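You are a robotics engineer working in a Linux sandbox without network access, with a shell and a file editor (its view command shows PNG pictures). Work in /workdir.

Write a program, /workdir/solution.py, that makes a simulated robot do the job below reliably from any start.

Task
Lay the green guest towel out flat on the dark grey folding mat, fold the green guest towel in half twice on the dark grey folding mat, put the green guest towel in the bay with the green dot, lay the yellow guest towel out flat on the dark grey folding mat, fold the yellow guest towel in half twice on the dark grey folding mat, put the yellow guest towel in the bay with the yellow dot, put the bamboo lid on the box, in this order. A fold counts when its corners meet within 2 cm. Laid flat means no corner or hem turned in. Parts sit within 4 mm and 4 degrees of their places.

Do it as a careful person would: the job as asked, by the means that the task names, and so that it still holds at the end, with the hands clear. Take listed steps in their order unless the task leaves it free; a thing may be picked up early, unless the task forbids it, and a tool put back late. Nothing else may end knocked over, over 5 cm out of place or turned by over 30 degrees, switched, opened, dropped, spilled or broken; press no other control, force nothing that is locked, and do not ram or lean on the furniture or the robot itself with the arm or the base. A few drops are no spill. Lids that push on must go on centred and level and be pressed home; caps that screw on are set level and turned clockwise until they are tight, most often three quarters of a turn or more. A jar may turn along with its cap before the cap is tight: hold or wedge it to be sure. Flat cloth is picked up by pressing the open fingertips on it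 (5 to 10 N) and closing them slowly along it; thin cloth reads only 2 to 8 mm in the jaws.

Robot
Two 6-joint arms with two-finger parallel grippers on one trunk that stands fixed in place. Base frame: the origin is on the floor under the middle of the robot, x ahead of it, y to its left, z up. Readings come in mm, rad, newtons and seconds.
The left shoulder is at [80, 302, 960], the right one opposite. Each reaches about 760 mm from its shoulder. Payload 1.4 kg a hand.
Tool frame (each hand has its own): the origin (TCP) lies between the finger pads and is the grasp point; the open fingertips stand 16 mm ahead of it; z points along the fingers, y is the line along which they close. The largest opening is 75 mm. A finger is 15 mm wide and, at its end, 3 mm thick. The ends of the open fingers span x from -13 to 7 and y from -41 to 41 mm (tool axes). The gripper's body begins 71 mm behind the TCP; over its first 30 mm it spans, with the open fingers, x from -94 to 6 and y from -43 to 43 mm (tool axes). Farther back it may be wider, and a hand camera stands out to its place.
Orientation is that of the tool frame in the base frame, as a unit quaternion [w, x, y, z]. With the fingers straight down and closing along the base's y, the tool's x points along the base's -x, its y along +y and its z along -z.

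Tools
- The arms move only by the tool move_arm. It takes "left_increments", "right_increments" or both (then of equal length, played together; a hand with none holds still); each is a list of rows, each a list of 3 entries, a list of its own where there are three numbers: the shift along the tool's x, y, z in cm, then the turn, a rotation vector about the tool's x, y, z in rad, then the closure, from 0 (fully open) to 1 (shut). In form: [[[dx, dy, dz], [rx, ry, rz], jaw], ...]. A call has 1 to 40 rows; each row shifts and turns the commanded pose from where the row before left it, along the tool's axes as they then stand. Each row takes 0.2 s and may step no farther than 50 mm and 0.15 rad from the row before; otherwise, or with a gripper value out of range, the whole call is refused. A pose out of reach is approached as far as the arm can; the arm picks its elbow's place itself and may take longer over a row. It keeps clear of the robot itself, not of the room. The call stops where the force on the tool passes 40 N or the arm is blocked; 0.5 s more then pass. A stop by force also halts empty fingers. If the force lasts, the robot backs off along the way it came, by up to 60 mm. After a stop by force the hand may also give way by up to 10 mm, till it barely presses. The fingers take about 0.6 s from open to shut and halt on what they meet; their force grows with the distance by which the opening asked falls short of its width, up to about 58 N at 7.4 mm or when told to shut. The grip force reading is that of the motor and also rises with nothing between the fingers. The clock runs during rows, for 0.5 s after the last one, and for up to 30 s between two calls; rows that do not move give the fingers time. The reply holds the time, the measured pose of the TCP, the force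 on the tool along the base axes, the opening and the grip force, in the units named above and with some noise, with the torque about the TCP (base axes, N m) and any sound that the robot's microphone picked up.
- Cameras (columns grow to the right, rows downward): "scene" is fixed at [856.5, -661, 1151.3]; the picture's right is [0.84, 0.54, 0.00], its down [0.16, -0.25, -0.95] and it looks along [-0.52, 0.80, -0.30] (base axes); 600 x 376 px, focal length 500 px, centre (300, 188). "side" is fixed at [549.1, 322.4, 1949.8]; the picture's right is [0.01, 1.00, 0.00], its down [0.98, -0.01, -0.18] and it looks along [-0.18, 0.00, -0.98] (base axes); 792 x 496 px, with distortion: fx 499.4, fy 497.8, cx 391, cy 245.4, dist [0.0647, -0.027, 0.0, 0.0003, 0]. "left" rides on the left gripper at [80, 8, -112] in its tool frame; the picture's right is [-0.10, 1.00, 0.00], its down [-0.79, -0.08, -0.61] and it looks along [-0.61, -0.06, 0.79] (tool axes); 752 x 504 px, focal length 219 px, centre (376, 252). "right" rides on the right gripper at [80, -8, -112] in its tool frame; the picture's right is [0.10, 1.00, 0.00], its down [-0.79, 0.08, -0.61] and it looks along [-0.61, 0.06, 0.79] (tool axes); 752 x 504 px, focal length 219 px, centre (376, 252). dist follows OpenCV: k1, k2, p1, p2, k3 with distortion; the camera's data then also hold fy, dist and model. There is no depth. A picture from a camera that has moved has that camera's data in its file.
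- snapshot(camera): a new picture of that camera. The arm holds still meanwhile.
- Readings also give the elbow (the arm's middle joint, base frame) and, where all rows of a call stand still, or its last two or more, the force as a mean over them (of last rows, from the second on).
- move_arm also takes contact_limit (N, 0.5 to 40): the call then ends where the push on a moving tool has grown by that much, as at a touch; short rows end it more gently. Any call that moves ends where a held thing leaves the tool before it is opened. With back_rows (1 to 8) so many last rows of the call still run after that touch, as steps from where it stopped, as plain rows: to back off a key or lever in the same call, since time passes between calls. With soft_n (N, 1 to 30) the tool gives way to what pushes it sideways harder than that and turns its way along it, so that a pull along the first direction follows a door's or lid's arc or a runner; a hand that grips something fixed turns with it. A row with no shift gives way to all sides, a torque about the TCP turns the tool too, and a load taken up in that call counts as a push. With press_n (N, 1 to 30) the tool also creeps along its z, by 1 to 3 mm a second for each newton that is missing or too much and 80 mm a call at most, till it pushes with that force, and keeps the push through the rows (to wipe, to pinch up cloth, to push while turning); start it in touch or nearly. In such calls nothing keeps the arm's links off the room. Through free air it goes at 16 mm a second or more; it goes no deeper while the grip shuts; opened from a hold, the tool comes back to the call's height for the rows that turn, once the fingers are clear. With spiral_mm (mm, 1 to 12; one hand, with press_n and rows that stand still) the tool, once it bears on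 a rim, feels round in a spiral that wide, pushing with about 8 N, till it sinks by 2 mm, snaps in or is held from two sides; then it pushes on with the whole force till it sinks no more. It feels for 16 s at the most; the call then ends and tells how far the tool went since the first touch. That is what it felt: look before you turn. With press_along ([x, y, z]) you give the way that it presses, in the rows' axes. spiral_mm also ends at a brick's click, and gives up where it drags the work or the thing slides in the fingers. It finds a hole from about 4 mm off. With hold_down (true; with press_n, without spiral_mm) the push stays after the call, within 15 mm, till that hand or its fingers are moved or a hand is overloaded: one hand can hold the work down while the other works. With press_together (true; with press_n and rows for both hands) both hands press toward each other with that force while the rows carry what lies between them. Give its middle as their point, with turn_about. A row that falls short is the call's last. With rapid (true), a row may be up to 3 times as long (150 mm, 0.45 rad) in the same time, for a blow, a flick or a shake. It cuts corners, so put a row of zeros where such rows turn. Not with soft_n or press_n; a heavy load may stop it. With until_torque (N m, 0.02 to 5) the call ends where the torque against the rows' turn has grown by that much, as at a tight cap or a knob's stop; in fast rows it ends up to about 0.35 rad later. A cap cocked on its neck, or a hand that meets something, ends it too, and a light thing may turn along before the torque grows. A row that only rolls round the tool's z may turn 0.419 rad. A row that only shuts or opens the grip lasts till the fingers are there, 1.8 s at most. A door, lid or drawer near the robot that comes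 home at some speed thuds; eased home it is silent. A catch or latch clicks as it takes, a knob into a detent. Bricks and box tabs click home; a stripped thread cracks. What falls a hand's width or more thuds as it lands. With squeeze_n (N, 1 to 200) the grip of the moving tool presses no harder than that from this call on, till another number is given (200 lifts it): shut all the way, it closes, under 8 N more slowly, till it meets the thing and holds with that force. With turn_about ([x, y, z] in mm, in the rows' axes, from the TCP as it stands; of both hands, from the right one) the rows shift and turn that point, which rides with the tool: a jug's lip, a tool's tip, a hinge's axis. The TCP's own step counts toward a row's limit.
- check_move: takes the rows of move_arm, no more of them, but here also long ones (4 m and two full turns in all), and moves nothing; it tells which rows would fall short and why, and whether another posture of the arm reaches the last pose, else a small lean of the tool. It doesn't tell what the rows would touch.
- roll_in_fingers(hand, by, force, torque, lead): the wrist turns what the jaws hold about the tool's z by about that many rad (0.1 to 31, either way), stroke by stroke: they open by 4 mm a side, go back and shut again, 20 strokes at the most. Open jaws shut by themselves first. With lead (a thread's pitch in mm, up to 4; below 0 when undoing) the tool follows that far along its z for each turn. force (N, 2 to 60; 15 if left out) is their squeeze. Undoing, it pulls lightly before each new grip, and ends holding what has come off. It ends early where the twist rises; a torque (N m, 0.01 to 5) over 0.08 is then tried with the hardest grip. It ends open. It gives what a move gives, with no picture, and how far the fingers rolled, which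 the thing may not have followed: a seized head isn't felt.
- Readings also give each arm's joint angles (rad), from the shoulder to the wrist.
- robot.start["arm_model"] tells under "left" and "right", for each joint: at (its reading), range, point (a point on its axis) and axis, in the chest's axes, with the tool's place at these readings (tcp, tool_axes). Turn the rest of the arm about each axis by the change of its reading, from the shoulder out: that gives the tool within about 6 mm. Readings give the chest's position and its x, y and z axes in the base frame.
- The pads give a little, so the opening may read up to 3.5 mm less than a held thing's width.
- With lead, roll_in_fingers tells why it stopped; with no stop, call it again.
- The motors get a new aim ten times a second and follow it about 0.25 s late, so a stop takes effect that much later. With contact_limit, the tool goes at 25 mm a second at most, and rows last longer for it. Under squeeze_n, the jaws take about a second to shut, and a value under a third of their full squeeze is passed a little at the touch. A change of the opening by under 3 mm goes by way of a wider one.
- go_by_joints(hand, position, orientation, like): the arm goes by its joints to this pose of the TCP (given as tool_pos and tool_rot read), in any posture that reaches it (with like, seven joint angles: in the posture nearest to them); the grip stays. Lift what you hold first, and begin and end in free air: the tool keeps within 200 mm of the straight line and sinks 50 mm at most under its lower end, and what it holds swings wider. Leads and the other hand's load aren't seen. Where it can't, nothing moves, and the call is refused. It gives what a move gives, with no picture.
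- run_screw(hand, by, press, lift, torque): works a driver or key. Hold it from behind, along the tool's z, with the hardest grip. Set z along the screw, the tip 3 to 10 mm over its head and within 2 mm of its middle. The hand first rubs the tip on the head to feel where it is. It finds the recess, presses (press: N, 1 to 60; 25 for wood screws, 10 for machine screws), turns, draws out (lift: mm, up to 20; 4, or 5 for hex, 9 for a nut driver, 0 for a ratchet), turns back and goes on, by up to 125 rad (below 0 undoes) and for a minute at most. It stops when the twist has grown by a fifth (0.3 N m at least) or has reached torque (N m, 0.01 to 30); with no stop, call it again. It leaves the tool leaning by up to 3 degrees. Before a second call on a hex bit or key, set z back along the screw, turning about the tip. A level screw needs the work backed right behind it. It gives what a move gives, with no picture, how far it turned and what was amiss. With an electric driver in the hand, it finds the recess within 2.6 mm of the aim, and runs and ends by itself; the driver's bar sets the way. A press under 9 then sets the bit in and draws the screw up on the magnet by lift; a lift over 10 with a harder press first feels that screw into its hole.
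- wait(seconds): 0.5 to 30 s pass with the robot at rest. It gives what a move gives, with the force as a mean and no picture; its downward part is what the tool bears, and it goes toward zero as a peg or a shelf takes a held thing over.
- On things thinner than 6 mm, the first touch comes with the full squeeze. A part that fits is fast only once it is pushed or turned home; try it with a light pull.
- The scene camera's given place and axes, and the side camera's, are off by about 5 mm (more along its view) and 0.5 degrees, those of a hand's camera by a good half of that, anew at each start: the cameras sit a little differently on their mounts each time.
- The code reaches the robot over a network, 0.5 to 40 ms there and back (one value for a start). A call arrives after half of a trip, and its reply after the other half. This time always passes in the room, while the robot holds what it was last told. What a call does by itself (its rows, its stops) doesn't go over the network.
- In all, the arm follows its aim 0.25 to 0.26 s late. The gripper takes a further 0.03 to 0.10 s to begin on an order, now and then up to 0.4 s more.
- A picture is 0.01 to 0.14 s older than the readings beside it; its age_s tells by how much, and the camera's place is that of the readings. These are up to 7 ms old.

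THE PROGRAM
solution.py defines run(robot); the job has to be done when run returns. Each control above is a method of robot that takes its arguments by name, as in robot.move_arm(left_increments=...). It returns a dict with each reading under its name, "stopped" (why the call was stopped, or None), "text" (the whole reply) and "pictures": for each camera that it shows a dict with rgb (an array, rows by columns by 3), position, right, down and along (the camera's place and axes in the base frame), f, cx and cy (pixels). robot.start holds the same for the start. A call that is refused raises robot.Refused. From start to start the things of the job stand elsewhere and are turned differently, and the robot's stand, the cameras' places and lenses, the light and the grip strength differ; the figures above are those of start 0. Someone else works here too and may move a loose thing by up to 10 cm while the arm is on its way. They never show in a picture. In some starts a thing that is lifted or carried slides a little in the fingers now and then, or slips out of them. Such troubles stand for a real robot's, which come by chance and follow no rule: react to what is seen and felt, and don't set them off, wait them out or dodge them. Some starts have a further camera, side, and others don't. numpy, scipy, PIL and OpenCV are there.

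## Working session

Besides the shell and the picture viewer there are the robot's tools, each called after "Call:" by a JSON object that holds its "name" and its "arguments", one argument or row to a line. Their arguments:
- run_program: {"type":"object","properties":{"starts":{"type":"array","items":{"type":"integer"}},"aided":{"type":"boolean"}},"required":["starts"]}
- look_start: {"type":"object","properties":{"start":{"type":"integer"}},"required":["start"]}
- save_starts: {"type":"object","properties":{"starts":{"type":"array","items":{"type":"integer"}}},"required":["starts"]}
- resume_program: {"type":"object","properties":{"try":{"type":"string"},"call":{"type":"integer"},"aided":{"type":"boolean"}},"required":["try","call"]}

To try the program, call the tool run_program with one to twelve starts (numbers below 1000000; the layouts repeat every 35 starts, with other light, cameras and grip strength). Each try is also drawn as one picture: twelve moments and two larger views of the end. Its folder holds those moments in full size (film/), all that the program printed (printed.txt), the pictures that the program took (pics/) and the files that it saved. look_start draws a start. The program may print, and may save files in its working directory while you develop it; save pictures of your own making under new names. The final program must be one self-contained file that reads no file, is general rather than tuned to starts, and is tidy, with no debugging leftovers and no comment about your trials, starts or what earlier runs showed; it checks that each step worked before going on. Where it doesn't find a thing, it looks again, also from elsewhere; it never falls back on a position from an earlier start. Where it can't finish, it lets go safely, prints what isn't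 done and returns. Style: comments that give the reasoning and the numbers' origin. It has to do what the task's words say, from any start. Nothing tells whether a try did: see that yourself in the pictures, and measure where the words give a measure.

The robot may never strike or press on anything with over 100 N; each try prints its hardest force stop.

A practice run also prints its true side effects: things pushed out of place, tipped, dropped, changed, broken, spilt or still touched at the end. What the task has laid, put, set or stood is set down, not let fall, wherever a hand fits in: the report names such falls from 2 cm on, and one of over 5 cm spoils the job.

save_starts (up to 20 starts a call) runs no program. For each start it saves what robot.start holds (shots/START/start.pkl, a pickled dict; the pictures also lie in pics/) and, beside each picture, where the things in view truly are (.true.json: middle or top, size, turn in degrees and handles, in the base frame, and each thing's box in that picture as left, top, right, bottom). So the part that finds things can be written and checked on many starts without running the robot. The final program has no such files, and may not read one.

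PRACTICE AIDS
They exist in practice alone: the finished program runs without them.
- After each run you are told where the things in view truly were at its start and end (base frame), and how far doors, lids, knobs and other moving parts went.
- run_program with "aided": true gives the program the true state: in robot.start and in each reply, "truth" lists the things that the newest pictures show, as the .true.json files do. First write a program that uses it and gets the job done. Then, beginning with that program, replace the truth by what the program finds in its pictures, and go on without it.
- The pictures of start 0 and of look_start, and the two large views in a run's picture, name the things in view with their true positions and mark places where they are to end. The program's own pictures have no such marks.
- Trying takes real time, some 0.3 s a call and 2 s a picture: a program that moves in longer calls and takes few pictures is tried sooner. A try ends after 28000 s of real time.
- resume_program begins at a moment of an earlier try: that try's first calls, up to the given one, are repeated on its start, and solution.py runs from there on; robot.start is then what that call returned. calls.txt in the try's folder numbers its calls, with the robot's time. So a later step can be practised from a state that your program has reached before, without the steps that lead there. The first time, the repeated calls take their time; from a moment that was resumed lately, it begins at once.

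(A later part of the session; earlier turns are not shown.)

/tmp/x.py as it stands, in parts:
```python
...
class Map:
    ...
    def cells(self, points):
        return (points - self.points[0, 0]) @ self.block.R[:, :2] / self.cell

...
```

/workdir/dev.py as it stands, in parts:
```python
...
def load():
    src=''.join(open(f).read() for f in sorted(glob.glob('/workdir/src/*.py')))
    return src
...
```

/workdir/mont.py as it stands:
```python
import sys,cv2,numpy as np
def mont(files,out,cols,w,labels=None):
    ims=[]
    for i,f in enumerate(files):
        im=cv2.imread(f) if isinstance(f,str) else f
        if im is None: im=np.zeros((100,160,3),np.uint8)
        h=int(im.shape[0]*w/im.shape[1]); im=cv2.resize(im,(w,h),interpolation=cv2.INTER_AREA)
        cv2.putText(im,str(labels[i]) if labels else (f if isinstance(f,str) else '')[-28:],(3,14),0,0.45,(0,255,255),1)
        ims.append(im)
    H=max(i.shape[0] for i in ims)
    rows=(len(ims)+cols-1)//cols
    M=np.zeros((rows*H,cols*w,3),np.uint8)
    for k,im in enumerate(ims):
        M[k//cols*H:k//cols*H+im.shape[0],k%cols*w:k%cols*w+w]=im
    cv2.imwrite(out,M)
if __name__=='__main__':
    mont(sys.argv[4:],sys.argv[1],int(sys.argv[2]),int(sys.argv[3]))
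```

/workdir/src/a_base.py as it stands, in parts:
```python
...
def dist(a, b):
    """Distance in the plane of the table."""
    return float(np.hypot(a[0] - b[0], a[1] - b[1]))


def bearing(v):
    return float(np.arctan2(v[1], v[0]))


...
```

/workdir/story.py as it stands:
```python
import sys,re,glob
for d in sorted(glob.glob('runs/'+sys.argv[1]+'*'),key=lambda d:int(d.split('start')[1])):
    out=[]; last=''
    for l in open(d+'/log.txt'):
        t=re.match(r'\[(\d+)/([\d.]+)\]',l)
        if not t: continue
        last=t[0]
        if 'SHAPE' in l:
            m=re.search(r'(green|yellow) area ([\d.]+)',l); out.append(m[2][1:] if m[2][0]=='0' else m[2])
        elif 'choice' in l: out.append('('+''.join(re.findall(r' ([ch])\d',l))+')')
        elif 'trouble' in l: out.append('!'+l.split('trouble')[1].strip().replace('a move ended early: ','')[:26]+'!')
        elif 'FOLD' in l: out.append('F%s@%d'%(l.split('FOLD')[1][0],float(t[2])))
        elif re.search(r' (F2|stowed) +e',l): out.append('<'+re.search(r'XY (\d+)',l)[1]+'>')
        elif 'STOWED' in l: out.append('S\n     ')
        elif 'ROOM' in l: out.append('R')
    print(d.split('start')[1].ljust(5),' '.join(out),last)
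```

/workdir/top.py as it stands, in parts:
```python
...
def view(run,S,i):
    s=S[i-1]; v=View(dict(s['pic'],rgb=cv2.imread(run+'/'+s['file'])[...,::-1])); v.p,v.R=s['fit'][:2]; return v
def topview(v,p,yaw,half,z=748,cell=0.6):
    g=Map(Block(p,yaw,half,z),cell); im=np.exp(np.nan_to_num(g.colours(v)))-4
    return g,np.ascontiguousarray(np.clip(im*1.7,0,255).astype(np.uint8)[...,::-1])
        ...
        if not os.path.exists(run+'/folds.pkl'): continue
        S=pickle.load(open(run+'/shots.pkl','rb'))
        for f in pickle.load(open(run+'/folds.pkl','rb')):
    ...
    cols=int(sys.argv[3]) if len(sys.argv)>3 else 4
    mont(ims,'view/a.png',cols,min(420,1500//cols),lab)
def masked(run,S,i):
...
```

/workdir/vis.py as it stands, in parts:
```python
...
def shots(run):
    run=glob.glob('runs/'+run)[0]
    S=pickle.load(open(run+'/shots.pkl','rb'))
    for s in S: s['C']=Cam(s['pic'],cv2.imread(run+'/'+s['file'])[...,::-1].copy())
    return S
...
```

Call:
{"name": "run_program", "arguments": {
  "starts": [4,6,8,10,13,17,18,21,22,23,25,26],
  "aided": true
}}

```text
start 4: the program ran to its end; ended at 831 s after 677 calls; force stops 2, the hardest at 40 N; side effects: towel green is still touched; picture: runs/061_start4/film.png
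truly, at the start (base frame, mm): green guest towel middle [502.0, 49.0, 758.0], its own corners [[503.0, 100.0, 743.0], [428.0, 60.0, 743.0], [496.0, -73.0, 746.0], [626.0, 117.0, 773.0]], 43% lying open; dark grey folding mat top [465.0, -95.0, 740.0], turned -90.0 degrees; bay with the green dot top [385.0, 265.0, 746.0], turned -90.0 degrees; yellow guest towel middle [462.0, -227.0, 755.0], its own corners [[508.0, -221.0, 743.0], [415.0, -284.0, 743.0], [446.0, -203.0, 771.0], [586.0, -138.0, 743.0]], 47% lying open; bay with the yellow dot top [555.0, 265.0, 746.0], turned -90.0 degrees; bamboo lid middle [440.0, -446.0, 758.0], turned -90.0 degrees; bamboo towel box middle [470.0, 265.0, 767.0], turned -90.0 degrees
truly, at the end (base frame, mm): green guest towel middle [425.0, -39.0, 747.0], its own corners [[485.0, 90.0, 751.0], [478.0, -164.0, 758.0], [473.0, -171.0, 755.0], [493.0, 82.0, 745.0]], 51% lying open; dark grey folding mat top [465.0, -95.0, 740.0], turned -90.0 degrees; bay with the green dot top [385.0, 265.0, 746.0], turned -90.0 degrees; yellow guest towel middle [446.0, -217.0, 753.0], its own corners [[481.0, -359.0, 745.0], [347.0, -155.0, 743.0], [436.0, -125.0, 747.0], [523.0, -133.0, 743.0]], 51% lying open; bay with the yellow dot top [555.0, 265.0, 746.0], turned -90.0 degrees; bamboo lid middle [440.0, -446.0, 758.0], turned -90.0 degrees; bamboo towel box middle [470.0, 265.0, 767.0], turned -90.0 degrees

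start 6: the program ran to its end; ended at 858 s after 683 calls; force stops 1, the hardest at 40 N; side effects: towel box is still touched; towel green is still touched; picture: runs/061_start6/film.png
truly, at the start (base frame, mm): green guest towel middle [438.0, 87.0, 765.0], its own corners [[447.0, 121.0, 743.0], [368.0, 89.0, 743.0], [399.0, 117.0, 807.0], [568.0, 143.0, 760.0]], 27% lying open; dark grey folding mat top [415.0, -95.0, 740.0], turned -90.0 degrees; bay with the green dot top [335.0, 265.0, 746.0], turned -90.0 degrees; yellow guest towel middle [376.0, -215.0, 756.0], its own corners [[418.0, -196.0, 743.0], [344.0, -275.0, 744.0], [356.0, -152.0, 749.0], [475.0, -116.0, 743.0]], 41% lying open; bay with the yellow dot top [505.0, 265.0, 746.0], turned -90.0 degrees; bamboo lid middle [397.0, -463.0, 758.0], turned -95.0 degrees; bamboo towel box middle [420.0, 265.0, 767.0], turned -90.0 degrees
truly, at the end (base frame, mm): green guest towel middle [346.0, 283.0, 762.0], its own corners [[276.0, 324.0, 758.0], [276.0, 326.0, 749.0], [281.0, 318.0, 784.0], [271.0, 313.0, 788.0]], 23% lying open; dark grey folding mat top [415.0, -95.0, 740.0], turned -90.0 degrees; bay with the green dot top [335.0, 265.0, 746.0], turned -90.0 degrees; yellow guest towel middle [416.0, -236.0, 750.0], its own corners [[456.0, -253.0, 743.0], [290.0, -316.0, 743.0], [291.0, -143.0, 759.0], [522.0, -141.0, 743.0]], 60% lying open; bay with the yellow dot top [505.0, 265.0, 746.0], turned -90.0 degrees; bamboo lid middle [397.0, -463.0, 758.0], turned -95.0 degrees; bamboo towel box middle [420.0, 265.0, 767.0], turned -90.0 degrees; red t-shirt middle [430.0, 528.0, 770.0], its own corners (two of the hem, then the upper outer ends) [[382.0, 693.0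, 750.0], [447.0, 608.0, 810.0], [558.0, 571.0, 751.0], [331.0, 621.0, 782.0]], the middle of its top edge [493.0, 378.0, 752.0], 19% lying open

start 8: the program ran to its end; ended at 776 s after 555 calls; force stops 1, the hardest at 40 N; side effects: towel yellow is still touched; picture: runs/061_start8/film.png
truly, at the start (base frame, mm): green guest towel middle [409.0, 117.0, 757.0], its own corners [[423.0, 169.0, 743.0], [339.0, 143.0, 743.0], [382.0, -5.0, 744.0], [535.0, 167.0, 779.0]], 41% lying open; dark grey folding mat top [415.0, -45.0, 740.0], turned -90.0 degrees; bay with the green dot top [335.0, 315.0, 746.0], turned -90.0 degrees; yellow guest towel middle [390.0, -196.0, 757.0], its own corners [[433.0, -192.0, 743.0], [335.0, -252.0, 744.0], [368.0, -185.0, 768.0], [504.0, -112.0, 743.0]], 41% lying open; bay with the yellow dot top [505.0, 315.0, 746.0], turned -90.0 degrees; bamboo lid middle [431.0, -405.0, 758.0], turned -90.0 degrees; bamboo towel box middle [420.0, 315.0, 767.0], turned -90.0 degrees
truly, at the end (base frame, mm): green guest towel middle [339.0, 321.0, 758.0], its own corners [[386.0, 272.0, 769.0], [389.0, 246.0, 749.0], [399.0, 247.0, 753.0], [388.0, 256.0, 760.0]], 28% lying open; dark grey folding mat top [415.0, -45.0, 740.0], turned -90.0 degrees; bay with the green dot top [335.0, 315.0, 746.0], turned -90.0 degrees; yellow guest towel middle [371.0, 18.0, 749.0], its own corners [[463.0, -93.0, 743.0], [387.0, -127.0, 743.0], [386.0, 126.0, 748.0], [422.0, 159.0, 743.0]], 55% lying open; bay with the yellow dot top [505.0, 315.0, 746.0], turned -90.0 degrees; bamboo lid middle [431.0, -405.0, 758.0], turned -90.0 degrees; bamboo towel box middle [420.0, 315.0, 767.0], turned -90.0 degrees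; blue t-shirt middle [727.0, -278.0, 780.0], its own corners (two of the hem, then the upper outer ends) [[738.0, -275.0, 789.0], [694.0, -416.0, 781.0], [739.0, -307.0, 840.0], [586.0, -181.0, 743.0]], the middle of its top edge [631.0, -266.0, 768.0], 15% lying open

start 10: the program ran to its end; ended at 859 s after 668 calls; force stops 1, the hardest at 40 N; side effects: none; picture: runs/061_start10/film.png
truly, at the start (base frame, mm): green guest towel middle [397.0, 45.0, 761.0], its own corners [[403.0, 90.0, 743.0], [323.0, 56.0, 743.0], [367.0, -20.0, 744.0], [523.0, 99.0, 771.0]], 35% lying open; dark grey folding mat top [365.0, -95.0, 740.0], turned -90.0 degrees; bay with the green dot top [285.0, 265.0, 746.0], turned -90.0 degrees; yellow guest towel middle [362.0, -239.0, 755.0], its own corners [[408.0, -231.0, 743.0], [314.0, -288.0, 744.0], [353.0, -200.0, 776.0], [484.0, -152.0, 743.0]], 47% lying open; bay with the yellow dot top [455.0, 265.0, 746.0], turned -90.0 degrees; bamboo lid middle [351.0, -421.0, 758.0], turned -81.0 degrees; bamboo towel box middle [370.0, 265.0, 767.0], turned -90.0 degrees; blue t-shirt middle [677.0, -328.0, 780.0], its own corners (two of the hem, then the upper outer ends) [[688.0, -325.0, 789.0], [644.0, -466.0, 781.0], [689.0, -356.0, 840.0], [535.0, -231.0, 743.0]], the middle of its top edge [581.0, -316.0, 768.0], 15% lying open
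truly, at the end (base frame, mm): green guest towel middle [276.0, 265.0, 764.0], its own corners [[343.0, 317.0, 750.0], [354.0, 254.0, 767.0], [354.0, 293.0, 761.0], [349.0, 296.0, 756.0]], 26% lying open; dark grey folding mat top [365.0, -95.0, 740.0], turned -90.0 degrees; bay with the green dot top [284.0, 267.0, 746.0], turned -90.0 degrees; yellow guest towel middle [445.0, 63.0, 752.0], its own corners [[494.0, 132.0, 749.0], [506.0, 129.0, 766.0], [509.0, 104.0, 769.0], [489.0, 139.0, 744.0]], 29% lying open; bay with the yellow dot top [454.0, 268.0, 746.0], turned -90.0 degrees; bamboo lid middle [351.0, -421.0, 758.0], turned -81.0 degrees; bamboo towel box middle [369.0, 267.0, 767.0], turned -90.0 degrees; blue t-shirt middle [677.0, -328.0, 780.0], its own corners (two of the hem, then the upper outer ends) [[688.0, -325.0, 789.0], [644.0, -466.0, 781.0], [689.0, -356.0, 840.0], [535.0, -231.0, 743.0]], the middle of its top edge [581.0, -316.0, 768.0], 15% lying open

start 13: the program ran to its end; ended at 840 s after 647 calls; force stops 3, the hardest at 40 N; side effects: none; picture: runs/061_start13/film.png
truly, at the start (base frame, mm): green guest towel middle [478.0, 158.0, 757.0], its own corners [[480.0, 210.0, 743.0], [404.0, 170.0, 743.0], [477.0, 32.0, 747.0], [601.0, 229.0, 772.0]], 43% lying open; dark grey folding mat top [465.0, 5.0, 740.0], turned -90.0 degrees; bay with the green dot top [385.0, 365.0, 746.0], turned -90.0 degrees; yellow guest towel middle [425.0, -130.0, 756.0], its own corners [[469.0, -132.0, 743.0], [359.0, -173.0, 743.0], [411.0, -109.0, 771.0], [568.0, -73.0, 743.0]], 46% lying open; bay with the yellow dot top [555.0, 365.0, 746.0], turned -90.0 degrees; bamboo lid middle [450.0, -359.0,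 758.0], turned -86.0 degrees; bamboo towel box middle [470.0, 365.0, 767.0], turned -90.0 degrees
truly, at the end (base frame, mm): green guest towel middle [389.0, 373.0, 758.0], its own corners [[449.0, 325.0, 767.0], [444.0, 307.0, 749.0], [443.0, 305.0, 755.0], [454.0, 311.0, 763.0]], 26% lying open; dark grey folding mat top [465.0, 5.0, 740.0], turned -90.0 degrees; bay with the green dot top [385.0, 365.0, 746.0], turned -90.0 degrees; yellow guest towel middle [427.0, 54.0, 752.0], its own corners [[473.0, 126.0, 748.0], [481.0, 118.0, 743.0], [466.0, 122.0, 768.0], [476.0, 130.0, 754.0]], 27% lying open; bay with the yellow dot top [555.0, 365.0, 746.0], turned -90.0 degrees; bamboo lid middle [450.0, -359.0, 758.0], turned -86.0 degrees; bamboo towel box middle [470.0, 365.0, 767.0], turned -90.0 degrees; blue t-shirt middle [777.0, -228.0, 780.0], its own corners (two of the hem, then the upper outer ends) [[788.0, -225.0, 789.0], [744.0, -366.0, 781.0], [789.0, -257.0, 840.0], [636.0, -131.0, 743.0]], the middle of its top edge [681.0, -216.0, 768.0], 15% lying open

start 17: the program ran to its end; ended at 844 s after 692 calls; force stops 3, the hardest at 40 N; side effects: none; picture: runs/061_start17/film.png
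truly, at the start (base frame, mm): green guest towel middle [416.0, 131.0, 757.0], its own corners [[420.0, 181.0, 743.0], [345.0, 143.0, 743.0], [408.0, 9.0, 744.0], [537.0, 198.0, 774.0]], 42% lying open; dark grey folding mat top [415.0, -45.0, 740.0], turned -90.0 degrees; bay with the green dot top [335.0, 315.0, 746.0], turned -90.0 degrees; yellow guest towel middle [394.0, -178.0, 756.0], its own corners [[425.0, -160.0, 743.0], [358.0, -239.0, 743.0], [393.0, -113.0, 770.0], [520.0, -107.0, 743.0]], 43% lying open; bay with the yellow dot top [505.0, 315.0, 746.0], turned -90.0 degrees; bamboo lid middle [436.0, -383.0, 758.0], turned -88.0 degrees; bamboo towel box middle [420.0, 315.0, 767.0], turned -90.0 degrees
truly, at the end (base frame, mm): green guest towel middle [330.0, 141.0, 758.0], its own corners [[347.0, 192.0, 743.0], [407.0, 65.0, 744.0], [236.0, 179.0, 743.0], [386.0, 119.0, 743.0]], 35% lying open; dark grey folding mat top [415.0, -45.0, 740.0], turned -90.0 degrees; bay with the green dot top [335.0, 315.0, 746.0], turned -90.0 degrees; yellow guest towel middle [396.0, -186.0, 754.0], its own corners [[425.0, -173.0, 743.0], [358.0, -250.0, 742.0], [397.0, -111.0, 757.0], [531.0, -123.0, 743.0]], 45% lying open; bay with the yellow dot top [505.0, 315.0, 746.0], turned -90.0 degrees; bamboo lid middle [436.0, -383.0, 758.0], turned -88.0 degrees; bamboo towel box middle [420.0, 315.0, 767.0], turned -90.0 degrees

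start 18: the program ran to its end; ended at 853 s after 686 calls; force stops 0; side effects: none; picture: runs/061_start18/film.png
truly, at the start (base frame, mm): green guest towel middle [508.0, 39.0, 758.0], its own corners [[510.0, 91.0, 743.0], [434.0, 52.0, 743.0], [499.0, -78.0, 745.0], [633.0, 108.0, 770.0]], 42% lying open; dark grey folding mat top [465.0, -95.0, 740.0], turned -90.0 degrees; bay with the green dot top [385.0, 265.0, 746.0], turned -90.0 degrees; yellow guest towel middle [428.0, -235.0, 755.0], its own corners [[470.0, -228.0, 743.0], [383.0, -302.0, 743.0], [410.0, -209.0, 768.0], [546.0, -133.0, 743.0]], 48% lying open; bay with the yellow dot top [555.0, 265.0, 746.0], turned -90.0 degrees; bamboo lid middle [467.0, -424.0, 758.0], turned -97.0 degrees; bamboo towel box middle [470.0, 265.0, 767.0], turned -90.0 degrees
truly, at the end (base frame, mm): green guest towel middle [270.0, 139.0, 757.0], its own corners [[232.0, 149.0, 749.0], [292.0, 77.0, 743.0], [293.0, 162.0, 795.0], [311.0, 156.0, 756.0]], 21% lying open; dark grey folding mat top [465.0, -95.0, 740.0], turned -90.0 degrees; bay with the green dot top [386.0, 273.0, 746.0], turned -92.0 degrees; yellow guest towel middle [426.0, -240.0, 753.0], its own corners [[472.0, -233.0, 743.0], [383.0, -302.0, 743.0], [298.0, -150.0, 743.0], [553.0, -153.0, 743.0]], 54% lying open; bay with the yellow dot top [556.0, 268.0, 746.0], turned -92.0 degrees; bamboo lid middle [467.0, -424.0, 758.0], turned -97.0 degrees; bamboo towel box middle [471.0, 271.0, 767.0], turned -92.0 degrees; red t-shirt middle [480.0, 528.0, 770.0], its own corners (two of the hem, then the upper outer ends) [[432.0, 693.0, 750.0], [497.0, 608.0, 810.0], [608.0, 571.0, 751.0], [381.0, 621.0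, 782.0]], the middle of its top edge [543.0, 378.0, 752.0], 19% lying open

start 21: the program ran to its end; ended at 824 s after 722 calls; force stops 3, the hardest at 40 N; side effects: none; picture: runs/061_start21/film.png
truly, at the start (base frame, mm): green guest towel middle [525.0, 15.0, 766.0], its own corners [[534.0, 50.0, 743.0], [455.0, 15.0, 743.0], [467.0, 13.0, 830.0], [657.0, 78.0, 753.0]], 26% lying open; dark grey folding mat top [465.0, -145.0, 740.0], turned -90.0 degrees; bay with the green dot top [385.0, 215.0, 746.0], turned -90.0 degrees; yellow guest towel middle [464.0, -262.0, 755.0], its own corners [[496.0, -253.0, 743.0], [422.0, -328.0, 743.0], [339.0, -187.0, 743.0], [588.0, -175.0, 743.0]], 53% lying open; bay with the yellow dot top [555.0, 215.0, 746.0], turned -90.0 degrees; bamboo lid middle [454.0, -480.0, 758.0], turned -82.0 degrees; bamboo towel box middle [470.0, 215.0, 767.0], turned -90.0 degrees
truly, at the end (base frame, mm): green guest towel middle [393.0, 211.0, 760.0], its own corners [[434.0, 283.0, 752.0], [449.0, 277.0, 749.0], [431.0, 274.0, 773.0], [439.0, 281.0, 765.0]], 27% lying open; dark grey folding mat top [465.0, -145.0, 740.0], turned -90.0 degrees; bay with the green dot top [385.0, 215.0, 746.0], turned -90.0 degrees; yellow guest towel middle [459.0, -13.0, 743.0], its own corners [[322.0, -128.0, 743.0], [344.0, 124.0, 743.0], [597.0, 105.0, 743.0], [578.0, -150.0, 743.0]], 100% lying open; bay with the yellow dot top [555.0, 215.0, 746.0], turned -90.0 degrees; bamboo lid middle [454.0, -480.0, 758.0], turned -82.0 degrees; bamboo towel box middle [470.0, 215.0, 767.0], turned -90.0 degrees

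start 22: the program ran to its end; ended at 1070 s after 1360 calls; force stops 1, the hardest at 40 N; side effects: none; picture: runs/061_start22/film.png
truly, at the start (base frame, mm): green guest towel middle [409.0, 10.0, 759.0], its own corners [[401.0, 69.0, 743.0], [335.0, 14.0, 743.0], [418.0, -115.0, 743.0], [508.0, 90.0, 780.0]], 40% lying open; dark grey folding mat top [415.0, -145.0, 740.0], turned -90.0 degrees; bay with the green dot top [335.0, 215.0, 746.0], turned -90.0 degrees; yellow guest towel middle [352.0, -264.0, 755.0], its own corners [[401.0, -254.0, 743.0], [311.0, -317.0, 744.0], [340.0, -199.0, 749.0], [460.0, -174.0, 743.0]], 43% lying open; bay with the yellow dot top [505.0, 215.0, 746.0], turned -90.0 degrees; bamboo lid middle [416.0, -468.0, 758.0], turned -91.0 degrees; bamboo towel box middle [420.0, 215.0, 767.0], turned -90.0 degrees
truly, at the end (base frame, mm): green guest towel middle [351.0, 166.0, 779.0], its own corners [[366.0, 113.0, 829.0], [370.0, 127.0, 830.0], [390.0, 122.0, 802.0], [382.0, 117.0, 809.0]], 18% lying open; dark grey folding mat top [415.0, -145.0, 740.0], turned -90.0 degrees; yellow guest towel middle [354.0, -290.0, 755.0], its own corners [[402.0, -274.0, 743.0], [313.0, -328.0, 743.0], [340.0, -232.0, 757.0], [469.0, -205.0, 743.0]], 42% lying open; bay with the yellow dot top [505.0, 215.0, 746.0], turned -90.0 degrees; bamboo lid middle [416.0, -468.0, 758.0], turned -91.0 degrees; bamboo towel box middle [420.0, 215.0, 767.0], turned -90.0 degrees

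start 23: the program ran to its end; ended at 846 s after 585 calls; force stops 2, the hardest at 40 N; side effects: towel yellow is still touched; picture: runs/061_start23/film.png
truly, at the start (base frame, mm): green guest towel middle [470.0, 159.0, 757.0], its own corners [[474.0, 209.0, 743.0], [399.0, 170.0, 743.0], [467.0, 33.0, 747.0], [587.0, 229.0, 776.0]], 42% lying open; dark grey folding mat top [465.0, 5.0, 740.0], turned -90.0 degrees; bay with the green dot top [385.0, 365.0, 746.0], turned -90.0 degrees; yellow guest towel middle [437.0, -134.0, 754.0], its own corners [[482.0, -130.0, 743.0], [387.0, -188.0, 743.0], [430.0, -93.0, 765.0], [564.0, -44.0, 743.0]], 49% lying open; bay with the yellow dot top [555.0, 365.0, 746.0], turned -90.0 degrees; bamboo lid middle [454.0, -354.0, 758.0], turned -94.0 degrees; bamboo towel box middle [470.0, 365.0, 767.0], turned -90.0 degrees
truly, at the end (base frame, mm): green guest towel middle [391.0, 367.0, 761.0], its own corners [[451.0, 314.0, 768.0], [437.0, 298.0, 749.0], [441.0, 293.0, 753.0], [450.0, 302.0, 760.0]], 25% lying open; dark grey folding mat top [465.0, 5.0, 740.0], turned -90.0 degrees; bay with the green dot top [385.0, 365.0, 746.0], turned -90.0 degrees; yellow guest towel middle [482.0, -45.0, 749.0], its own corners [[534.0, -9.0, 757.0], [386.0, -145.0, 748.0], [360.0, 62.0, 744.0], [569.0, 71.0, 758.0]], 63% lying open; bay with the yellow dot top [555.0, 365.0, 746.0], turned -90.0 degrees; bamboo lid middle [454.0, -354.0, 758.0], turned -94.0 degrees; blue t-shirt middle [777.0, -228.0, 780.0], its own corners (two of the hem, then the upper outer ends) [[788.0, -225.0, 789.0], [744.0, -366.0, 781.0], [789.0, -257.0, 840.0], [636.0, -131.0, 743.0]], the middle of its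 top edge [681.0, -216.0, 768.0], 15% lying open; bamboo towel box middle [470.0, 365.0, 767.0], turned -90.0 degrees

start 25: the program ran to its end; ended at 820 s after 643 calls; force stops 3, the hardest at 40 N; side effects: none; picture: runs/061_start25/film.png
truly, at the start (base frame, mm): green guest towel middle [486.0, 154.0, 757.0], its own corners [[485.0, 206.0, 743.0], [412.0, 163.0, 743.0], [482.0, 32.0, 748.0], [606.0, 230.0, 777.0]], 43% lying open; dark grey folding mat top [465.0, 5.0, 740.0], turned -90.0 degrees; bay with the green dot top [385.0, 365.0, 746.0], turned -90.0 degrees; yellow guest towel middle [423.0, -137.0, 755.0], its own corners [[471.0, -122.0, 743.0], [380.0, -189.0, 742.0], [397.0, -70.0, 748.0], [509.0, -10.0, 743.0]], 46% lying open; bay with the yellow dot top [555.0, 365.0, 746.0], turned -90.0 degrees; bamboo lid middle [471.0, -343.0, 758.0], turned -85.0 degrees; bamboo towel box middle [470.0, 365.0, 767.0], turned -90.0 degrees
truly, at the end (base frame, mm): green guest towel middle [393.0, 352.0, 762.0], its own corners [[449.0, 421.0, 756.0], [435.0, 406.0, 776.0], [443.0, 411.0, 766.0], [429.0, 420.0, 765.0]], 26% lying open; dark grey folding mat top [465.0, 5.0, 740.0], turned -90.0 degrees; bay with the green dot top [385.0, 365.0, 746.0], turned -90.0 degrees; yellow guest towel middle [318.0, 135.0, 748.0], its own corners [[361.0, 262.0, 766.0], [451.0, 119.0, 743.0], [341.0, 2.0, 753.0], [211.0, 179.0, 714.0]], 57% lying open; bay with the yellow dot top [555.0, 365.0, 746.0], turned -90.0 degrees; bamboo lid middle [471.0, -343.0, 758.0], turned -85.0 degrees; bamboo towel box middle [470.0, 365.0, 767.0], turned -90.0 degrees

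start 26: the program ran to its end; ended at 844 s after 617 calls; force stops 2, the hardest at 40 N; side effects: towel yellow is still touched; picture: runs/061_start26/film.png
truly, at the start (base frame, mm): green guest towel middle [417.0, -8.0, 758.0], its own corners [[419.0, 45.0, 743.0], [343.0, 0.0, 743.0], [419.0, -131.0, 748.0], [538.0, 69.0, 770.0]], 43% lying open; dark grey folding mat top [415.0, -145.0, 740.0], turned -90.0 degrees; bay with the green dot top [335.0, 215.0, 746.0], turned -90.0 degrees; yellow guest towel middle [419.0, -303.0, 755.0], its own corners [[460.0, -294.0, 743.0], [373.0, -365.0, 743.0], [412.0, -259.0, 762.0], [538.0, -204.0, 743.0]], 48% lying open; bay with the yellow dot top [505.0, 215.0, 746.0], turned -90.0 degrees; bamboo lid middle [417.0, -522.0, 758.0], turned -86.0 degrees; bamboo towel box middle [420.0, 215.0, 767.0], turned -90.0 degrees
truly, at the end (base frame, mm): green guest towel middle [348.0, 207.0, 762.0], its own corners [[388.0, 269.0, 770.0], [375.0, 291.0, 767.0], [374.0, 286.0, 753.0], [390.0, 256.0, 771.0]], 25% lying open; dark grey folding mat top [415.0, -145.0, 740.0], turned -90.0 degrees; bay with the green dot top [335.0, 216.0, 746.0], turned -90.0 degrees; yellow guest towel middle [422.0, -37.0, 744.0], its own corners [[543.0, 91.0, 743.0], [289.0, 78.0, 743.0], [289.0, -155.0, 753.0], [544.0, -166.0, 748.0]], 95% lying open; bay with the yellow dot top [505.0, 216.0, 746.0], turned -90.0 degrees; bamboo lid middle [417.0, -522.0, 758.0], turned -86.0 degrees; bamboo towel box middle [420.0, 216.0, 767.0], turned -90.0 degrees; red t-shirt middle [430.0, 478.0, 770.0], its own corners (two of the hem, then the upper outer ends) [[382.0, 643.0, 750.0], [447.0, 558.0, 810.0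], [558.0, 521.0, 751.0], [331.0, 571.0, 782.0]], the middle of its top edge [493.0, 328.0, 752.0], 19% lying open
```

```bash
cd /workdir; python story.py 061
```

```text
4     R R R .46 (cc) !the towel is not in the fi! .46 (cc) 1.04 (cc) !out of reach! 1.04 1.08 !out of reach! R .55 (c) .56 (ch) !the towel clings to the ri! .94 !the towel clings to the ri! .96 .89 (cc) (cc) 1.03 F1@369 !the towel has no four stra! R R R R .16 (c) .44 (ch) .42 (ch) .44 (c) .38 (c) .53 (ch) .74 (ch) (cc) .81 (ch) (ch) .82 !the towel clings to the ri! 1.03 (cc) 1.05 1.06 F1@804 !the first fold is not even! R R .54 (c) [2401/831.0]
6     R R .26 (ch) .44 (ch) .68 (ch) .54 (cc) 1.02 1.06 F1@219 !the towel has no four stra! R R R R .13 (c) .61 (cc) .95 1.01 1.04 1.08 F1@409 !the towel has no four stra! R R .41 (c) .56 (cc) .67 (cc) .64 (ch) .75 (ch) !the towel is not in the fi! .75 (cc) .90 (ch) .95 (cc) !the towel is not in the fi! !the towel clings to the ri! .97 (ch) .99 1.04 (cc) 1.04 1.07 F1@792 F2@818 <17> [2454/858.3]
8     R R .46 (cc) 1.05 F1@111 F2@139 <23> <28> S
      .43 (ch) (ch) (cc) !stopped in row 8 (left han! .37 (ch) (cc) .37 (c) !stopped in row 5 (right ha! .42 (c) !stopped in row 4 (right ha! .44 (c) .49 (ch) .48 (c) .42 (cc) .41 (c) .34 (cc) .78 (ch) !the towel clings to the ri! .75 (cc) 1.04 1.06 F1@630 F2@655 <20> <18> S
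      .47 (cc) [2449/776.0]
10    R R .35 (ch) .78 (cc) 1.05 F1@136 F2@167 <50> <64> S
      .47 (ch) !the towel clings to the ri! .91 (cc) .99 1.04 F1@342 F2@371 <17> <29> S
      .40 (ch) (ch) !the towel clings to the ri! .60 (ch) 1.00 1.03 F1@562 F2@589 <15> <15> S
      .47 (ch) .61 (cc) .99 1.01 1.01 (cc) 1.00 1.01 F1@825 F2@853 <40> [2405/857.8]
13    R R .46 (cc) 1.01 (cc) (cc) 1.04 1.05 F1@154 F2@182 <21> <21> S
      .46 (ch) (ch) (c) .47 (ch) .69 (cc) 1.01 1.05 F1@352 F2@386 <16> <20> S
      .59 (ch) .64 (cc) .91 1.02 1.05 1.04 F1@599 F2@626 <16> <18> S
      .42 (ch) (ch) (cc) .60 (cc) .99 1.05 F1@812 [2404/839.4]
17    R R .44 (ch) !the towel clings to the ri! .69 (ch) !out of reach! !the towel clings to the ri! .69 (ch) .38 (cc) .69 (cc) 1.01 1.05 F1@250 F2@274 <17> F2@302 <15> F2@324 <14> F2@343 <14> !no hand reaches both the f! R .29 (c) .21 (cc) (ch) (ch) (cc) (cc) (c) .22 (ch) (ch) (c) .26 (c) .36 (ch) (c) .36 (ch) (ch) (c) .52 (ch) .66 (cc) !the towel is not in the fi! .54 (ch) 1.03 !the left hand would hit so! 1.03 !the left hand would hit so! 1.03 (ch) .44 (ch) .90 (ch) .89 (ch) .33 (ch) (ch) (ch) (ch) (ch) (cc) .45 (ch) (c) .38 (ch) !out of reach! .38 (c) .35 (c) .37 (c) [2402/843.5]
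18    R R .45 (cc) .89 (ch) .85 (cc) 1.00 1.08 (cc) 1.04 F1@209 !the towel has no four stra! R R .38 (c) .72 (ch) .95 (cc) 1.05 F1@414 !the towel has no four stra! R R .40 (c) .52 (ch) .65 (cc) .79 .94 .95 .93 (cc) 1.04 F1@631 F2@662 <35> !no hand reaches both the f! R R .32 (c) .47 (ch) (ch) .45 (c) .21 (c) .16 (c) .19 (c) [2414/853.3]
21    R R .25 (ch) (c) .50 (ch) .44 (ch) .56 (ch) !the towel clings to the ri! .91 (cc) 1.04 (cc) (ch) .99 1.07 !the towel clings to the ri! 1.05 F1@313 F2@335 <11> <18> S
      .50 (cc) !the towel is not in the fi! .52 (ch) .56 (c) !stopped in row 2 (right ha! .59 (ch) .53 (c) !stopped in row 5 (right ha! .63 (cc) .98 (cc) .94 1.01 (ch) .70 (ch) .91 (ch) !the towel clings to the ri! .72 (ch) .84 !the towel clings to the ri! 1.05 (cc) .92 (ch) !the towel is not in the fi! .89 1.04 (cc) [2405/823.4]
22    R R .44 (ch) .63 (ch) .93 (ch) .78 (ch) .63 (ch) !the towel is not in the fi! .66 (ch) .78 (ch) (cc) 1.02 1.05 F1@322 F2@345 <14> !the right hand would hit s! R !the green towel was not fo! !the green towel was not fo! !the green towel was not fo! !the green towel was not fo! !the green towel was not fo! !the green towel was not fo! !the green towel was not fo! !the green towel was not fo! !the green towel was not fo! !the green towel was not fo! !the green towel was not fo! !the green towel was not fo! !the green towel was not fo! !the green towel was not fo! !the green towel was not fo! !the green towel was not fo! !the green towel was not fo! !the green towel was not fo! !the green towel was not fo! !the green towel was not fo! !the green towel was not fo! !the green towel was not fo! !the green towel was not fo! !the green towel was not fo! !the green towel was not fo! !the green towel was not fo! !the green towel was not fo! !the green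 towel was not fo! !the green towel was not fo! !the green towel was not fo! !the green towel was not fo! !the green towel was not fo! !the green towel was not fo! !the green towel was not fo! !the green towel was not fo! !the green towel was not fo! !the green towel was not fo! !the green towel was not fo! !the green towel was not fo! !the green towel was not fo! !the green towel does not l! R !the green towel was not fo! !the green towel was not fo! !the green towel was not fo! !the green towel was not fo! !the green towel was not fo! !the green towel was not fo! !the green towel was not fo! !the green towel was not fo! !the green towel was not fo! !the green towel was not fo! !the green towel was not fo! !the green towel was not fo! !the green towel was not fo! !the green towel was not fo! !the green towel was not fo! !the green towel was not fo! !the green towel was not fo! !the green towel was not fo! !the green towel was not fo! !the green towel was not fo! !the green towel was not fo! !the green towel was not fo! !the green towel was not fo! !the green towel was not fo! !the green towel was not fo! !the green towel was not fo! !the green towel was not fo! !the green towel was not fo! !the green towel was not fo! !the green towel was not fo! !the green towel was not fo! !the green towel was not fo! !the green towel was not fo! !the green towel was not fo! !the green towel was not fo! !the green towel was not fo! [2401/1070.2]
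23    R R .45 (cc) 1.03 1.06 F1@127 F2@161 <17> <23> S
      .50 (ch) .93 1.05 F1@294 F2@321 <13> <13> S
      .34 (ch) .35 (ch) .60 (cc) 1.01 1.04 F1@520 F2@546 <29> <179> S
      .42 (ch) !out of reach! .42 (ch) .45 (c) .46 (c) .41 (c) .39 (ch) .37 (c) .54 (ch) (ch) [2473/846.0]
25    R R R .47 (cc) 1.01 1.07 (cc) !the towel is not in the fi! 1.02 (cc) .91 (cc) !the towel is not in the fi! .88 (cc) 1.03 (cc) .97 (cc) .95 (cc) .91 (cc) .87 1.02 (cc) 1.01 (cc) 1.00 (ch) !the towel is not in the fi! .95 !the left hand would hit so! 1.00 (cc) 1.07 (ch) .89 (cc) !out of reach! .62 (cc) .99 (cc) .80 (ch) .83 (cc) .95 1.01 1.02 1.02 F1@732 F2@759 <27> <21> S
      .57 (cc) [2402/818.8]
26    R .46 (cc) 1.05 1.06 F1@104 F2@129 <20> F2@156 <19> F2@180 <19> F2@202 <19> !no hand reaches both the f! R .30 (c) !the left hand would hit so! .30 (cc) .76 (ch) !the towel is not in the fi! .73 (ch) !the towel clings to the ri! .64 (cc) .93 (ch) .97 (cc) 1.03 F1@486 F2@516 <26> F2@545 <27> <38> S
      .47 (ch) (c) .46 (ch) .52 (c) .44 (ch) !the towel is not in the fi! .44 (ch) .66 (cc) .91 (cc) .96 (ch) .66 (cc) [2411/844.1]
```

```bash
cd /workdir; for d in runs/061_*; do echo "== $d"; grep -E "VARIANT|strip:| F2 |over bay| stowed|STOWED|   end |slide|pinch (56|66)" $d/log.txt | cut -d']' -f2- | cut -c1-150 | sed 's/  */ /g'; done
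```

```text
== runs/061_start10
 VARIANT high
 pinch 56.0 ('r', 5.9, 7.7)
 end right way 1 flap 34.87 moved 205.54 z 31.2
 strip: L2-L1 [-15, 0] L3-L4 [5, -22]
 F2 e [8, -8, -4, -39] n [-1, 1, 5, 16] z [5, 13, 18, 27] XY 50 top 35
 pinch 66.0 ('l', 8.5, 34.4)
 over bay e [10, -10, -21, -42] n [-10, 10, 18, 14] z [183, 172, 176, 164] XY 58 top 235
 stowed e [11, -11, -13, -52] n [-4, 4, 9, 8] z [10, 16, 20, 27] XY 64 top 65
 STOWED #156 off bay (e,n) [-3.2, -5.4] box moved [-0.9, 3.6]
 VARIANT low
 pinch 56.0 ('r', 5.9, 37.3)
 end right way 1 flap 35.39 moved 202.98 z 29.91
 strip: L2-L1 [9, -4] L3-L4 [-8, 1]
 F2 e [-4, 4, -3, -12] n [3, -3, 5, 5] z [8, 10, 23, 28] XY 17 top 31
 pinch 66.0 ('l', 8.5, 52.2)
 over bay e [2, -2, -3, -8] n [1, -1, -4, -2] z [194, 198, 219, 217] XY 11 top 219
 stowed e [-5, 5, -5, -12] n [6, -6, 12, 16] z [14, 18, 33, 34] XY 29 top 51
 STOWED #317 off bay (e,n) [-11.6, 14.2] box moved [-1.7, 0.3]
 VARIANT high
 pinch 56.0 ('r', 6.2, 36.9)
 end right way 1 flap 35.97 moved 200.64 z 27.35
 strip: L2-L1 [2, 2] L3-L4 [-3, 2]
 F2 e [0, 0, 13, -2] n [-1, 1, 3, 0] z [3, 8, 21, 27] XY 15 top 30
 pinch 66.0 ('l', 8.8, 59.4)
 over bay e [4, -4, -7, -11] n [-4, 4, 6, -2] z [180, 180, 205, 214] XY 15 top 214
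 stowed e [-5, 5, 7, -8] n [-1, 1, 4, 4] z [9, 9, 28, 33] XY 15 top 48
 STOWED #482 off bay (e,n) [-8.8, 8.5] box moved [-1.5, 0.5]
 VARIANT low
 pinch 56.0 ('r', 4.7, 60.0)
 end right way 1 flap 34.5 moved 202.99 z 29.39
 strip: L2-L1 [-4, 4] L3-L4 [1, -9]
 F2 e [4, -4, -8, -33] n [-2, 2, 14, 15] z [4, 9, 26, 29] XY 40 top 29
== runs/061_start13
 VARIANT low
 pinch 56.0 ('l', 7.5, 37.3)
 end left way -1 flap 35.93 moved 198.51 z 27.76
 strip: L2-L1 [0, 3] L3-L4 [0, 5]
 F2 e [0, 0, -4, -19] n [-1, 1, 10, 6] z [5, 11, 19, 24] XY 21 top 31
 pinch 66.0 ('l', 10.1, 58.8)
 over bay e [0, 0, -11, -17] n [-2, 2, 14, 9] z [180, 188, 219, 212] XY 20 top 219
 stowed e [-1, 1, -5, -19] n [1, -1, 11, 6] z [9, 15, 23, 27] XY 21 top 37
 STOWED #189 off bay (e,n) [-5.5, 2.9] box moved [2.7, -1.1]
 VARIANT high
 pinch 56.0 ('r', 7.0, 33.4)
 end right way 1 flap 33.57 moved 204.43 z 28.99
 strip: L2-L1 [7, -15] L3-L4 [-3, 5]
 F2 e [-2, 2, 5, -3] n [8, -8, 3, -3] z [3, 8, 16, 28] XY 16 top 35
 pinch 66.0 ('l', 7.9, 58.5)
 over bay e [7, -7, -9, -14] n [1, -1, -3, -12] z [194, 195, 228, 222] XY 26 top 228
 stowed e [-6, 6, 10, 0] n [8, -8, 3, 2] z [9, 9, 14, 29] XY 20 top 55
 STOWED #335 off bay (e,n) [-19.1, 11.0] box moved [-2.8, -0.9]
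 VARIANT low
 pinch 56.0 ('r', 7.7, 40.9)
 end right way 1 flap 36.6 moved 197.76 z 29.08
 strip: L2-L1 [3, -12] L3-L4 [-2, 2]
 F2 e [0, 0, 5, -11] n [5, -5, 2, -2] z [3, 9, 23, 25] XY 16 top 36
 pinch 66.0 ('l', 9.5, 54.9)
 over bay e [5, -5, -8, -9] n [0, 0, 2, -12] z [197, 197, 212, 222] XY 18 top 222
 stowed e [2, -2, 0, -14] n [6, -6, 7, 8] z [9, 21, 29, 34] XY 18 top 59
 STOWED #518 off bay (e,n) [-12.3, 16.9] box moved [-2.8, -1.0]
 VARIANT high
 pinch 56.0 ('r', 5.5, 41.3)
 end right way 1 flap 35.09 moved 206.01 z 28.17
== runs/061_start17
 VARIANT low
 pinch 56.0 ('l', 6.3, 39.6)
 end left way 1 flap 42.88 moved 170.22 z 30.45
 strip: L2-L1 [5, -9] L3-L4 [-10, -10]
 F2 e [-2, 2, -3, -14] n [4, -4, -7, 1] z [5, 8, 14, 26] XY 17 top 34
 slide [-25.0, 0.0, 0.0]
 strip: L2-L1 [5, -9] L3-L4 [-10, -10]
 F2 e [-2, 2, -2, -12] n [4, -4, -8, -1] z [5, 8, 14, 24] XY 15 top 34
 slide [-25.0, 0.0, 0.0]
 strip: L2-L1 [5, -9] L3-L4 [-10, -10]
 F2 e [-2, 2, -3, -11] n [4, -4, -7, -1] z [5, 8, 14, 24] XY 14 top 34
 slide [-25.0, 0.0, 0.0]
 strip: L2-L1 [5, -9] L3-L4 [-10, -10]
 F2 e [-2, 2, -2, -11] n [4, -4, -8, -2] z [4, 8, 15, 24] XY 14 top 34
== runs/061_start18
 VARIANT high
 pinch 56.0 ('r', 3.2, 51.6)
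 end right way 1 flap 33.46 moved 202.07 z 30.37
 VARIANT low
 pinch 56.0 ('r', 2.4, 50.5)
 end right way 1 flap 35.58 moved 194.4 z 25.25
 VARIANT high
 pinch 56.0 ('r', 4.0, 50.3)
 end right way 1 flap 34.91 moved 196.11 z 31.18
 strip: L2-L1 [0, -8] L3-L4 [0, 1]
 F2 e [4, -4, -5, -30] n [3, -3, -2, -6] z [3, 9, 14, 24] XY 35 top 36
== runs/061_start21
 VARIANT low
 pinch 56.0 ('r', 5.7, 37.9)
 end right way 1 flap 36.11 moved 197.81 z 27.62
 strip: L2-L1 [-7, 8] L3-L4 [-7, 9]
 F2 e [4, -4, 3, -6] n [-4, 4, 5, -1] z [7, 4, 17, 31] XY 11 top 34
 pinch 66.0 ('l', 8.4, 49.4)
 over bay e [-7, 7, -10, -14] n [2, -2, 8, 1] z [194, 182, 221, 218] XY 21 top 221
 stowed e [3, -3, 1, -6] n [-7, 7, -2, -11] z [12, 9, 25, 33] XY 18 top 42
 STOWED #343 off bay (e,n) [-5.0, 9.7] box moved [-1.0, 1.7]
== runs/061_start22
 VARIANT high
 pinch 56.0 ('r', 6.9, 37.3)
 end right way -1 flap 40.8 moved 178.86 z 29.34
 strip: L2-L1 [-1, 0] L3-L4 [-2, 5]
 F2 e [0, 0, 3, -11] n [0, 0, -3, -3] z [4, 12, 27, 24] XY 14 top 34
 pinch 66.0 ('r', 10.9, 49.6)
 over bay e [-2, 2, 3, -7] n [4, -4, -33, -29] z [198, 204, 227, 220] XY 36 top 227
== runs/061_start23
 VARIANT low
 pinch 56.0 ('l', 5.7, 39.8)
 end left way -1 flap 35.3 moved 199.0 z 26.98
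 strip: L2-L1 [5, 4] L3-L4 [-5, 1]
 F2 e [-2, 2, 0, -13] n [-3, 3, 10, 9] z [3, 11, 17, 23] XY 17 top 32
 pinch 66.0 ('l', 10.7, 50.6)
 over bay e [0, 0, 5, -10] n [-2, 2, 6, 6] z [185, 193, 205, 224] XY 15 top 224
 stowed e [-3, 3, -6, -18] n [-2, 2, 11, 12] z [9, 13, 20, 28] XY 23 top 44
 STOWED #142 off bay (e,n) [0.1, 5.3] box moved [2.4, -0.7]
 VARIANT high
 pinch 56.0 ('l', 7.3, 30.5)
 end left way 1 flap 41.31 moved 174.6 z 29.17
 strip: L2-L1 [3, 3] L3-L4 [-4, 5]
 F2 e [-1, 1, 3, -9] n [-1, 1, 7, 4] z [3, 9, 22, 23] XY 13 top 29
 pinch 66.0 ('l', 8.6, 45.3)
 over bay e [3, -3, -7, -11] n [-2, 2, -3, -6] z [193, 199, 232, 223] XY 15 top 232
 stowed e [-4, 4, 5, -8] n [5, -5, -4, -2] z [9, 12, 29, 31] XY 13 top 59
 STOWED #263 off bay (e,n) [-6.8, 17.1] box moved [-2.4, -0.9]
 VARIANT low
 pinch 56.0 ('r', 8.1, 31.4)
 end right way 1 flap 33.59 moved 205.73 z 28.35
 strip: L2-L1 [3, 8] L3-L4 [1, 9]
 F2 e [-1, 1, 13, -1] n [-4, 4, 22, 16] z [3, 6, 12, 23] XY 29 top 32
 pinch 66.0 ('l', 7.8, 24.9)
 over bay e [-33, 33, 28, 23] n [25, -25, -18, -21] z [3, 197, 220, 221] XY 83 top 221
 stowed e [-82, 82, 97, 82] n [10, -10, 5, 2] z [11, 9, 14, 22] XY 179 top 69
 STOWED #427 off bay (e,n) [-33.9, 19.9] box moved [-2.5, -0.9]
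== runs/061_start25
 VARIANT low
 pinch 56.0 ('l', 7.4, 32.9)
 end left way 1 flap 39.98 moved 180.35 z 30.23
 strip: L2-L1 [10, -21] L3-L4 [-9, 12]
 F2 e [-5, 5, -13, -21] n [10, -10, 5, -3] z [9, 11, 21, 31] XY 27 top 47
 pinch 66.0 ('l', 8.3, 37.3)
 over bay e [4, -4, -6, -9] n [9, -9, 7, -2] z [188, 208, 206, 207] XY 19 top 208
 stowed e [0, 0, -10, -14] n [10, -10, 4, -4] z [16, 25, 26, 36] XY 21 top 46
 STOWED #627 off bay (e,n) [-15.1, 7.5] box moved [-2.3, -0.4]
== runs/061_start26
 VARIANT high
 pinch 56.0 ('r', 9.0, 48.7)
 end right way 1 flap 35.67 moved 199.08 z 29.85
 strip: L2-L1 [-2, 10] L3-L4 [1, 8]
 F2 e [0, 0, -5, -19] n [-5, 5, 9, 1] z [7, 12, 18, 26] XY 20 top 33
 slide [-25.0, 0.0, 0.0]
 strip: L2-L1 [-2, 10] L3-L4 [1, 8]
 F2 e [0, 0, -5, -19] n [-5, 5, 9, -1] z [7, 12, 18, 25] XY 19 top 33
 slide [-25.0, 0.0, 0.0]
 strip: L2-L1 [-2, 10] L3-L4 [1, 8]
 F2 e [1, -1, -4, -18] n [-4, 4, 9, -1] z [7, 12, 18, 25] XY 19 top 33
 slide [-25.0, 0.0, 0.0]
 strip: L2-L1 [-2, 10] L3-L4 [1, 8]
 F2 e [0, 0, -5, -19] n [-5, 5, 9, -1] z [7, 12, 18, 25] XY 19 top 33
 VARIANT low
 pinch 56.0 ('r', 8.6, 36.2)
 end right way 1 flap 32.98 moved 206.83 z 28.54
 strip: L2-L1 [1, 4] L3-L4 [-1, 6]
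 F2 e [0, 0, -13, -26] n [-2, 2, 6, 4] z [3, 12, 25, 27] XY 26 top 45
 slide [0.0, -25.0, 0.0]
 strip: L2-L1 [1, 4] L3-L4 [-1, 6]
 F2 e [0, 0, -14, -27] n [-2, 2, 6, 3] z [3, 12, 25, 27] XY 27 top 44
 pinch 66.0 ('l', 8.6, 47.2)
 over bay e [4, -4, -6, -10] n [-5, 5, -1, -4] z [193, 200, 219, 210] XY 14 top 219
 stowed e [-2, 2, -20, -33] n [-1, 1, 13, 15] z [13, 27, 30, 31] XY 38 top 50
 STOWED #425 off bay (e,n) [-10.1, 14.8] box moved [-1.2, 1.8]
== runs/061_start4
 VARIANT high
 pinch 56.0 ('r', 5.5, 31.6)
 end right way 1 flap 36.61 moved 192.29 z 30.86
== runs/061_start6
 VARIANT high
 pinch 56.0 ('r', 5.6, 51.6)
 end right way 1 flap 37.2 moved 193.76 z 29.38
 VARIANT low
 pinch 56.0 ('r', 3.7, 13.6)
 end right way 1 flap 35.92 moved 194.89 z 29.2
 VARIANT high
 pinch 56.0 ('r', 8.4, 38.4)
 end right way 1 flap 35.11 moved 203.08 z 30.24
 strip: L2-L1 [0, 3] L3-L4 [1, 2]
 F2 e [1, -1, 10, -6] n [-2, 2, -2, -8] z [3, 8, 19, 27] XY 17 top 29
 pinch 66.0 ('r', 11.8, 46.9)
 over bay e [9, -9, 2, -14] n [-4, 4, -15, -15] z [190, 207, 222, 237] XY 25 top 237
== runs/061_start8
 VARIANT high
 pinch 56.0 ('l', 7.6, 7.0)
 end left way -1 flap 36.03 moved 197.0 z 27.57
 strip: L2-L1 [-3, 12] L3-L4 [3, 3]
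 F2 e [1, -1, -1, -20] n [-6, 6, -2, -8] z [6, 9, 20, 27] XY 23 top 47
 pinch 66.0 ('l', 10.8, 55.1)
 over bay e [1, -1, -11, -19] n [-12, 12, 1, -5] z [174, 194, 210, 213] XY 25 top 219
 stowed e [0, 0, -10, -26] n [-5, 5, -6, -8] z [9, 13, 20, 29] XY 28 top 42
 STOWED #127 off bay (e,n) [-3.6, 7.8] box moved [2.6, 3.7]
 VARIANT low
 pinch 56.0 ('r', 5.3, 57.1)
 end right way 1 flap 35.16 moved 204.65 z 28.09
 strip: L2-L1 [8, -8] L3-L4 [-8, -5]
 F2 e [-3, 3, 7, -8] n [5, -5, 4, 11] z [3, 8, 14, 22] XY 20 top 36
 pinch 66.0 ('l', 8.7, 54.9)
 over bay e [6, -6, -6, -11] n [1, -1, 5, 9] z [184, 194, 205, 218] XY 19 top 218
 stowed e [-2, 2, 4, -8] n [7, -7, -3, 7] z [9, 10, 21, 33] XY 18 top 50
 STOWED #508 off bay (e,n) [-7.1, 11.5] box moved [-2.7, -1.4]
```

```bash
cd /workdir; cat > pk.py <<'EOF'
"""peek pictures as top views: pk.py RUN floor(0 mat/1 bay) viewindex cols"""
import sys,glob,pickle
from dev import *
from mont import mont
from top import view,topview
ims=[];lab=[]
for run in sorted(glob.glob('runs/'+sys.argv[1]+'*'),key=lambda d:int(d.split('start')[1])):
    if not os.path.exists(run+'/peeks.pkl'): continue
    S=pickle.load(open(run+'/shots.pkl','rb')); last=None
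    for f in pickle.load(open(run+'/peeks.pkl','rb')):
        if (f['floor']>TABLE)!=int(sys.argv[2]) or not f['views']: continue
        if last is not None and np.allclose(f['resting'],last): continue
        last=f['resting']
        i=f['views'][min(int(sys.argv[3]),len(f['views'])-1)]
        N,E=f['N'],f['E']; g,im=topview(view(run,S,i),f['corner']-55*(N+E),bearing(-N),(95,95),f['floor']+20,0.6)
        for k,c in enumerate(g.cells(f['C'])): cv2.circle(im,(int(c[1]),int(c[0])),2,((255,0,0),(0,255,0),(0,255,255),(0,0,255))[k],-1)
        if np.cross(N,E)[2]<0: im=np.ascontiguousarray(im[:,::-1])
        C=f['C']; ims.append(im); lab.append(run[5:].replace('_start','/')+' %s%d  %d'%(f['colour'][0],f['call'],max(dist(a,b) for a in C for b in C)))
cols=int(sys.argv[4]); mont(ims,'view/a.png',cols,min(330,1600//cols),lab)
EOF
python pk.py 061 0 2 6
```

```text
(no output)
```

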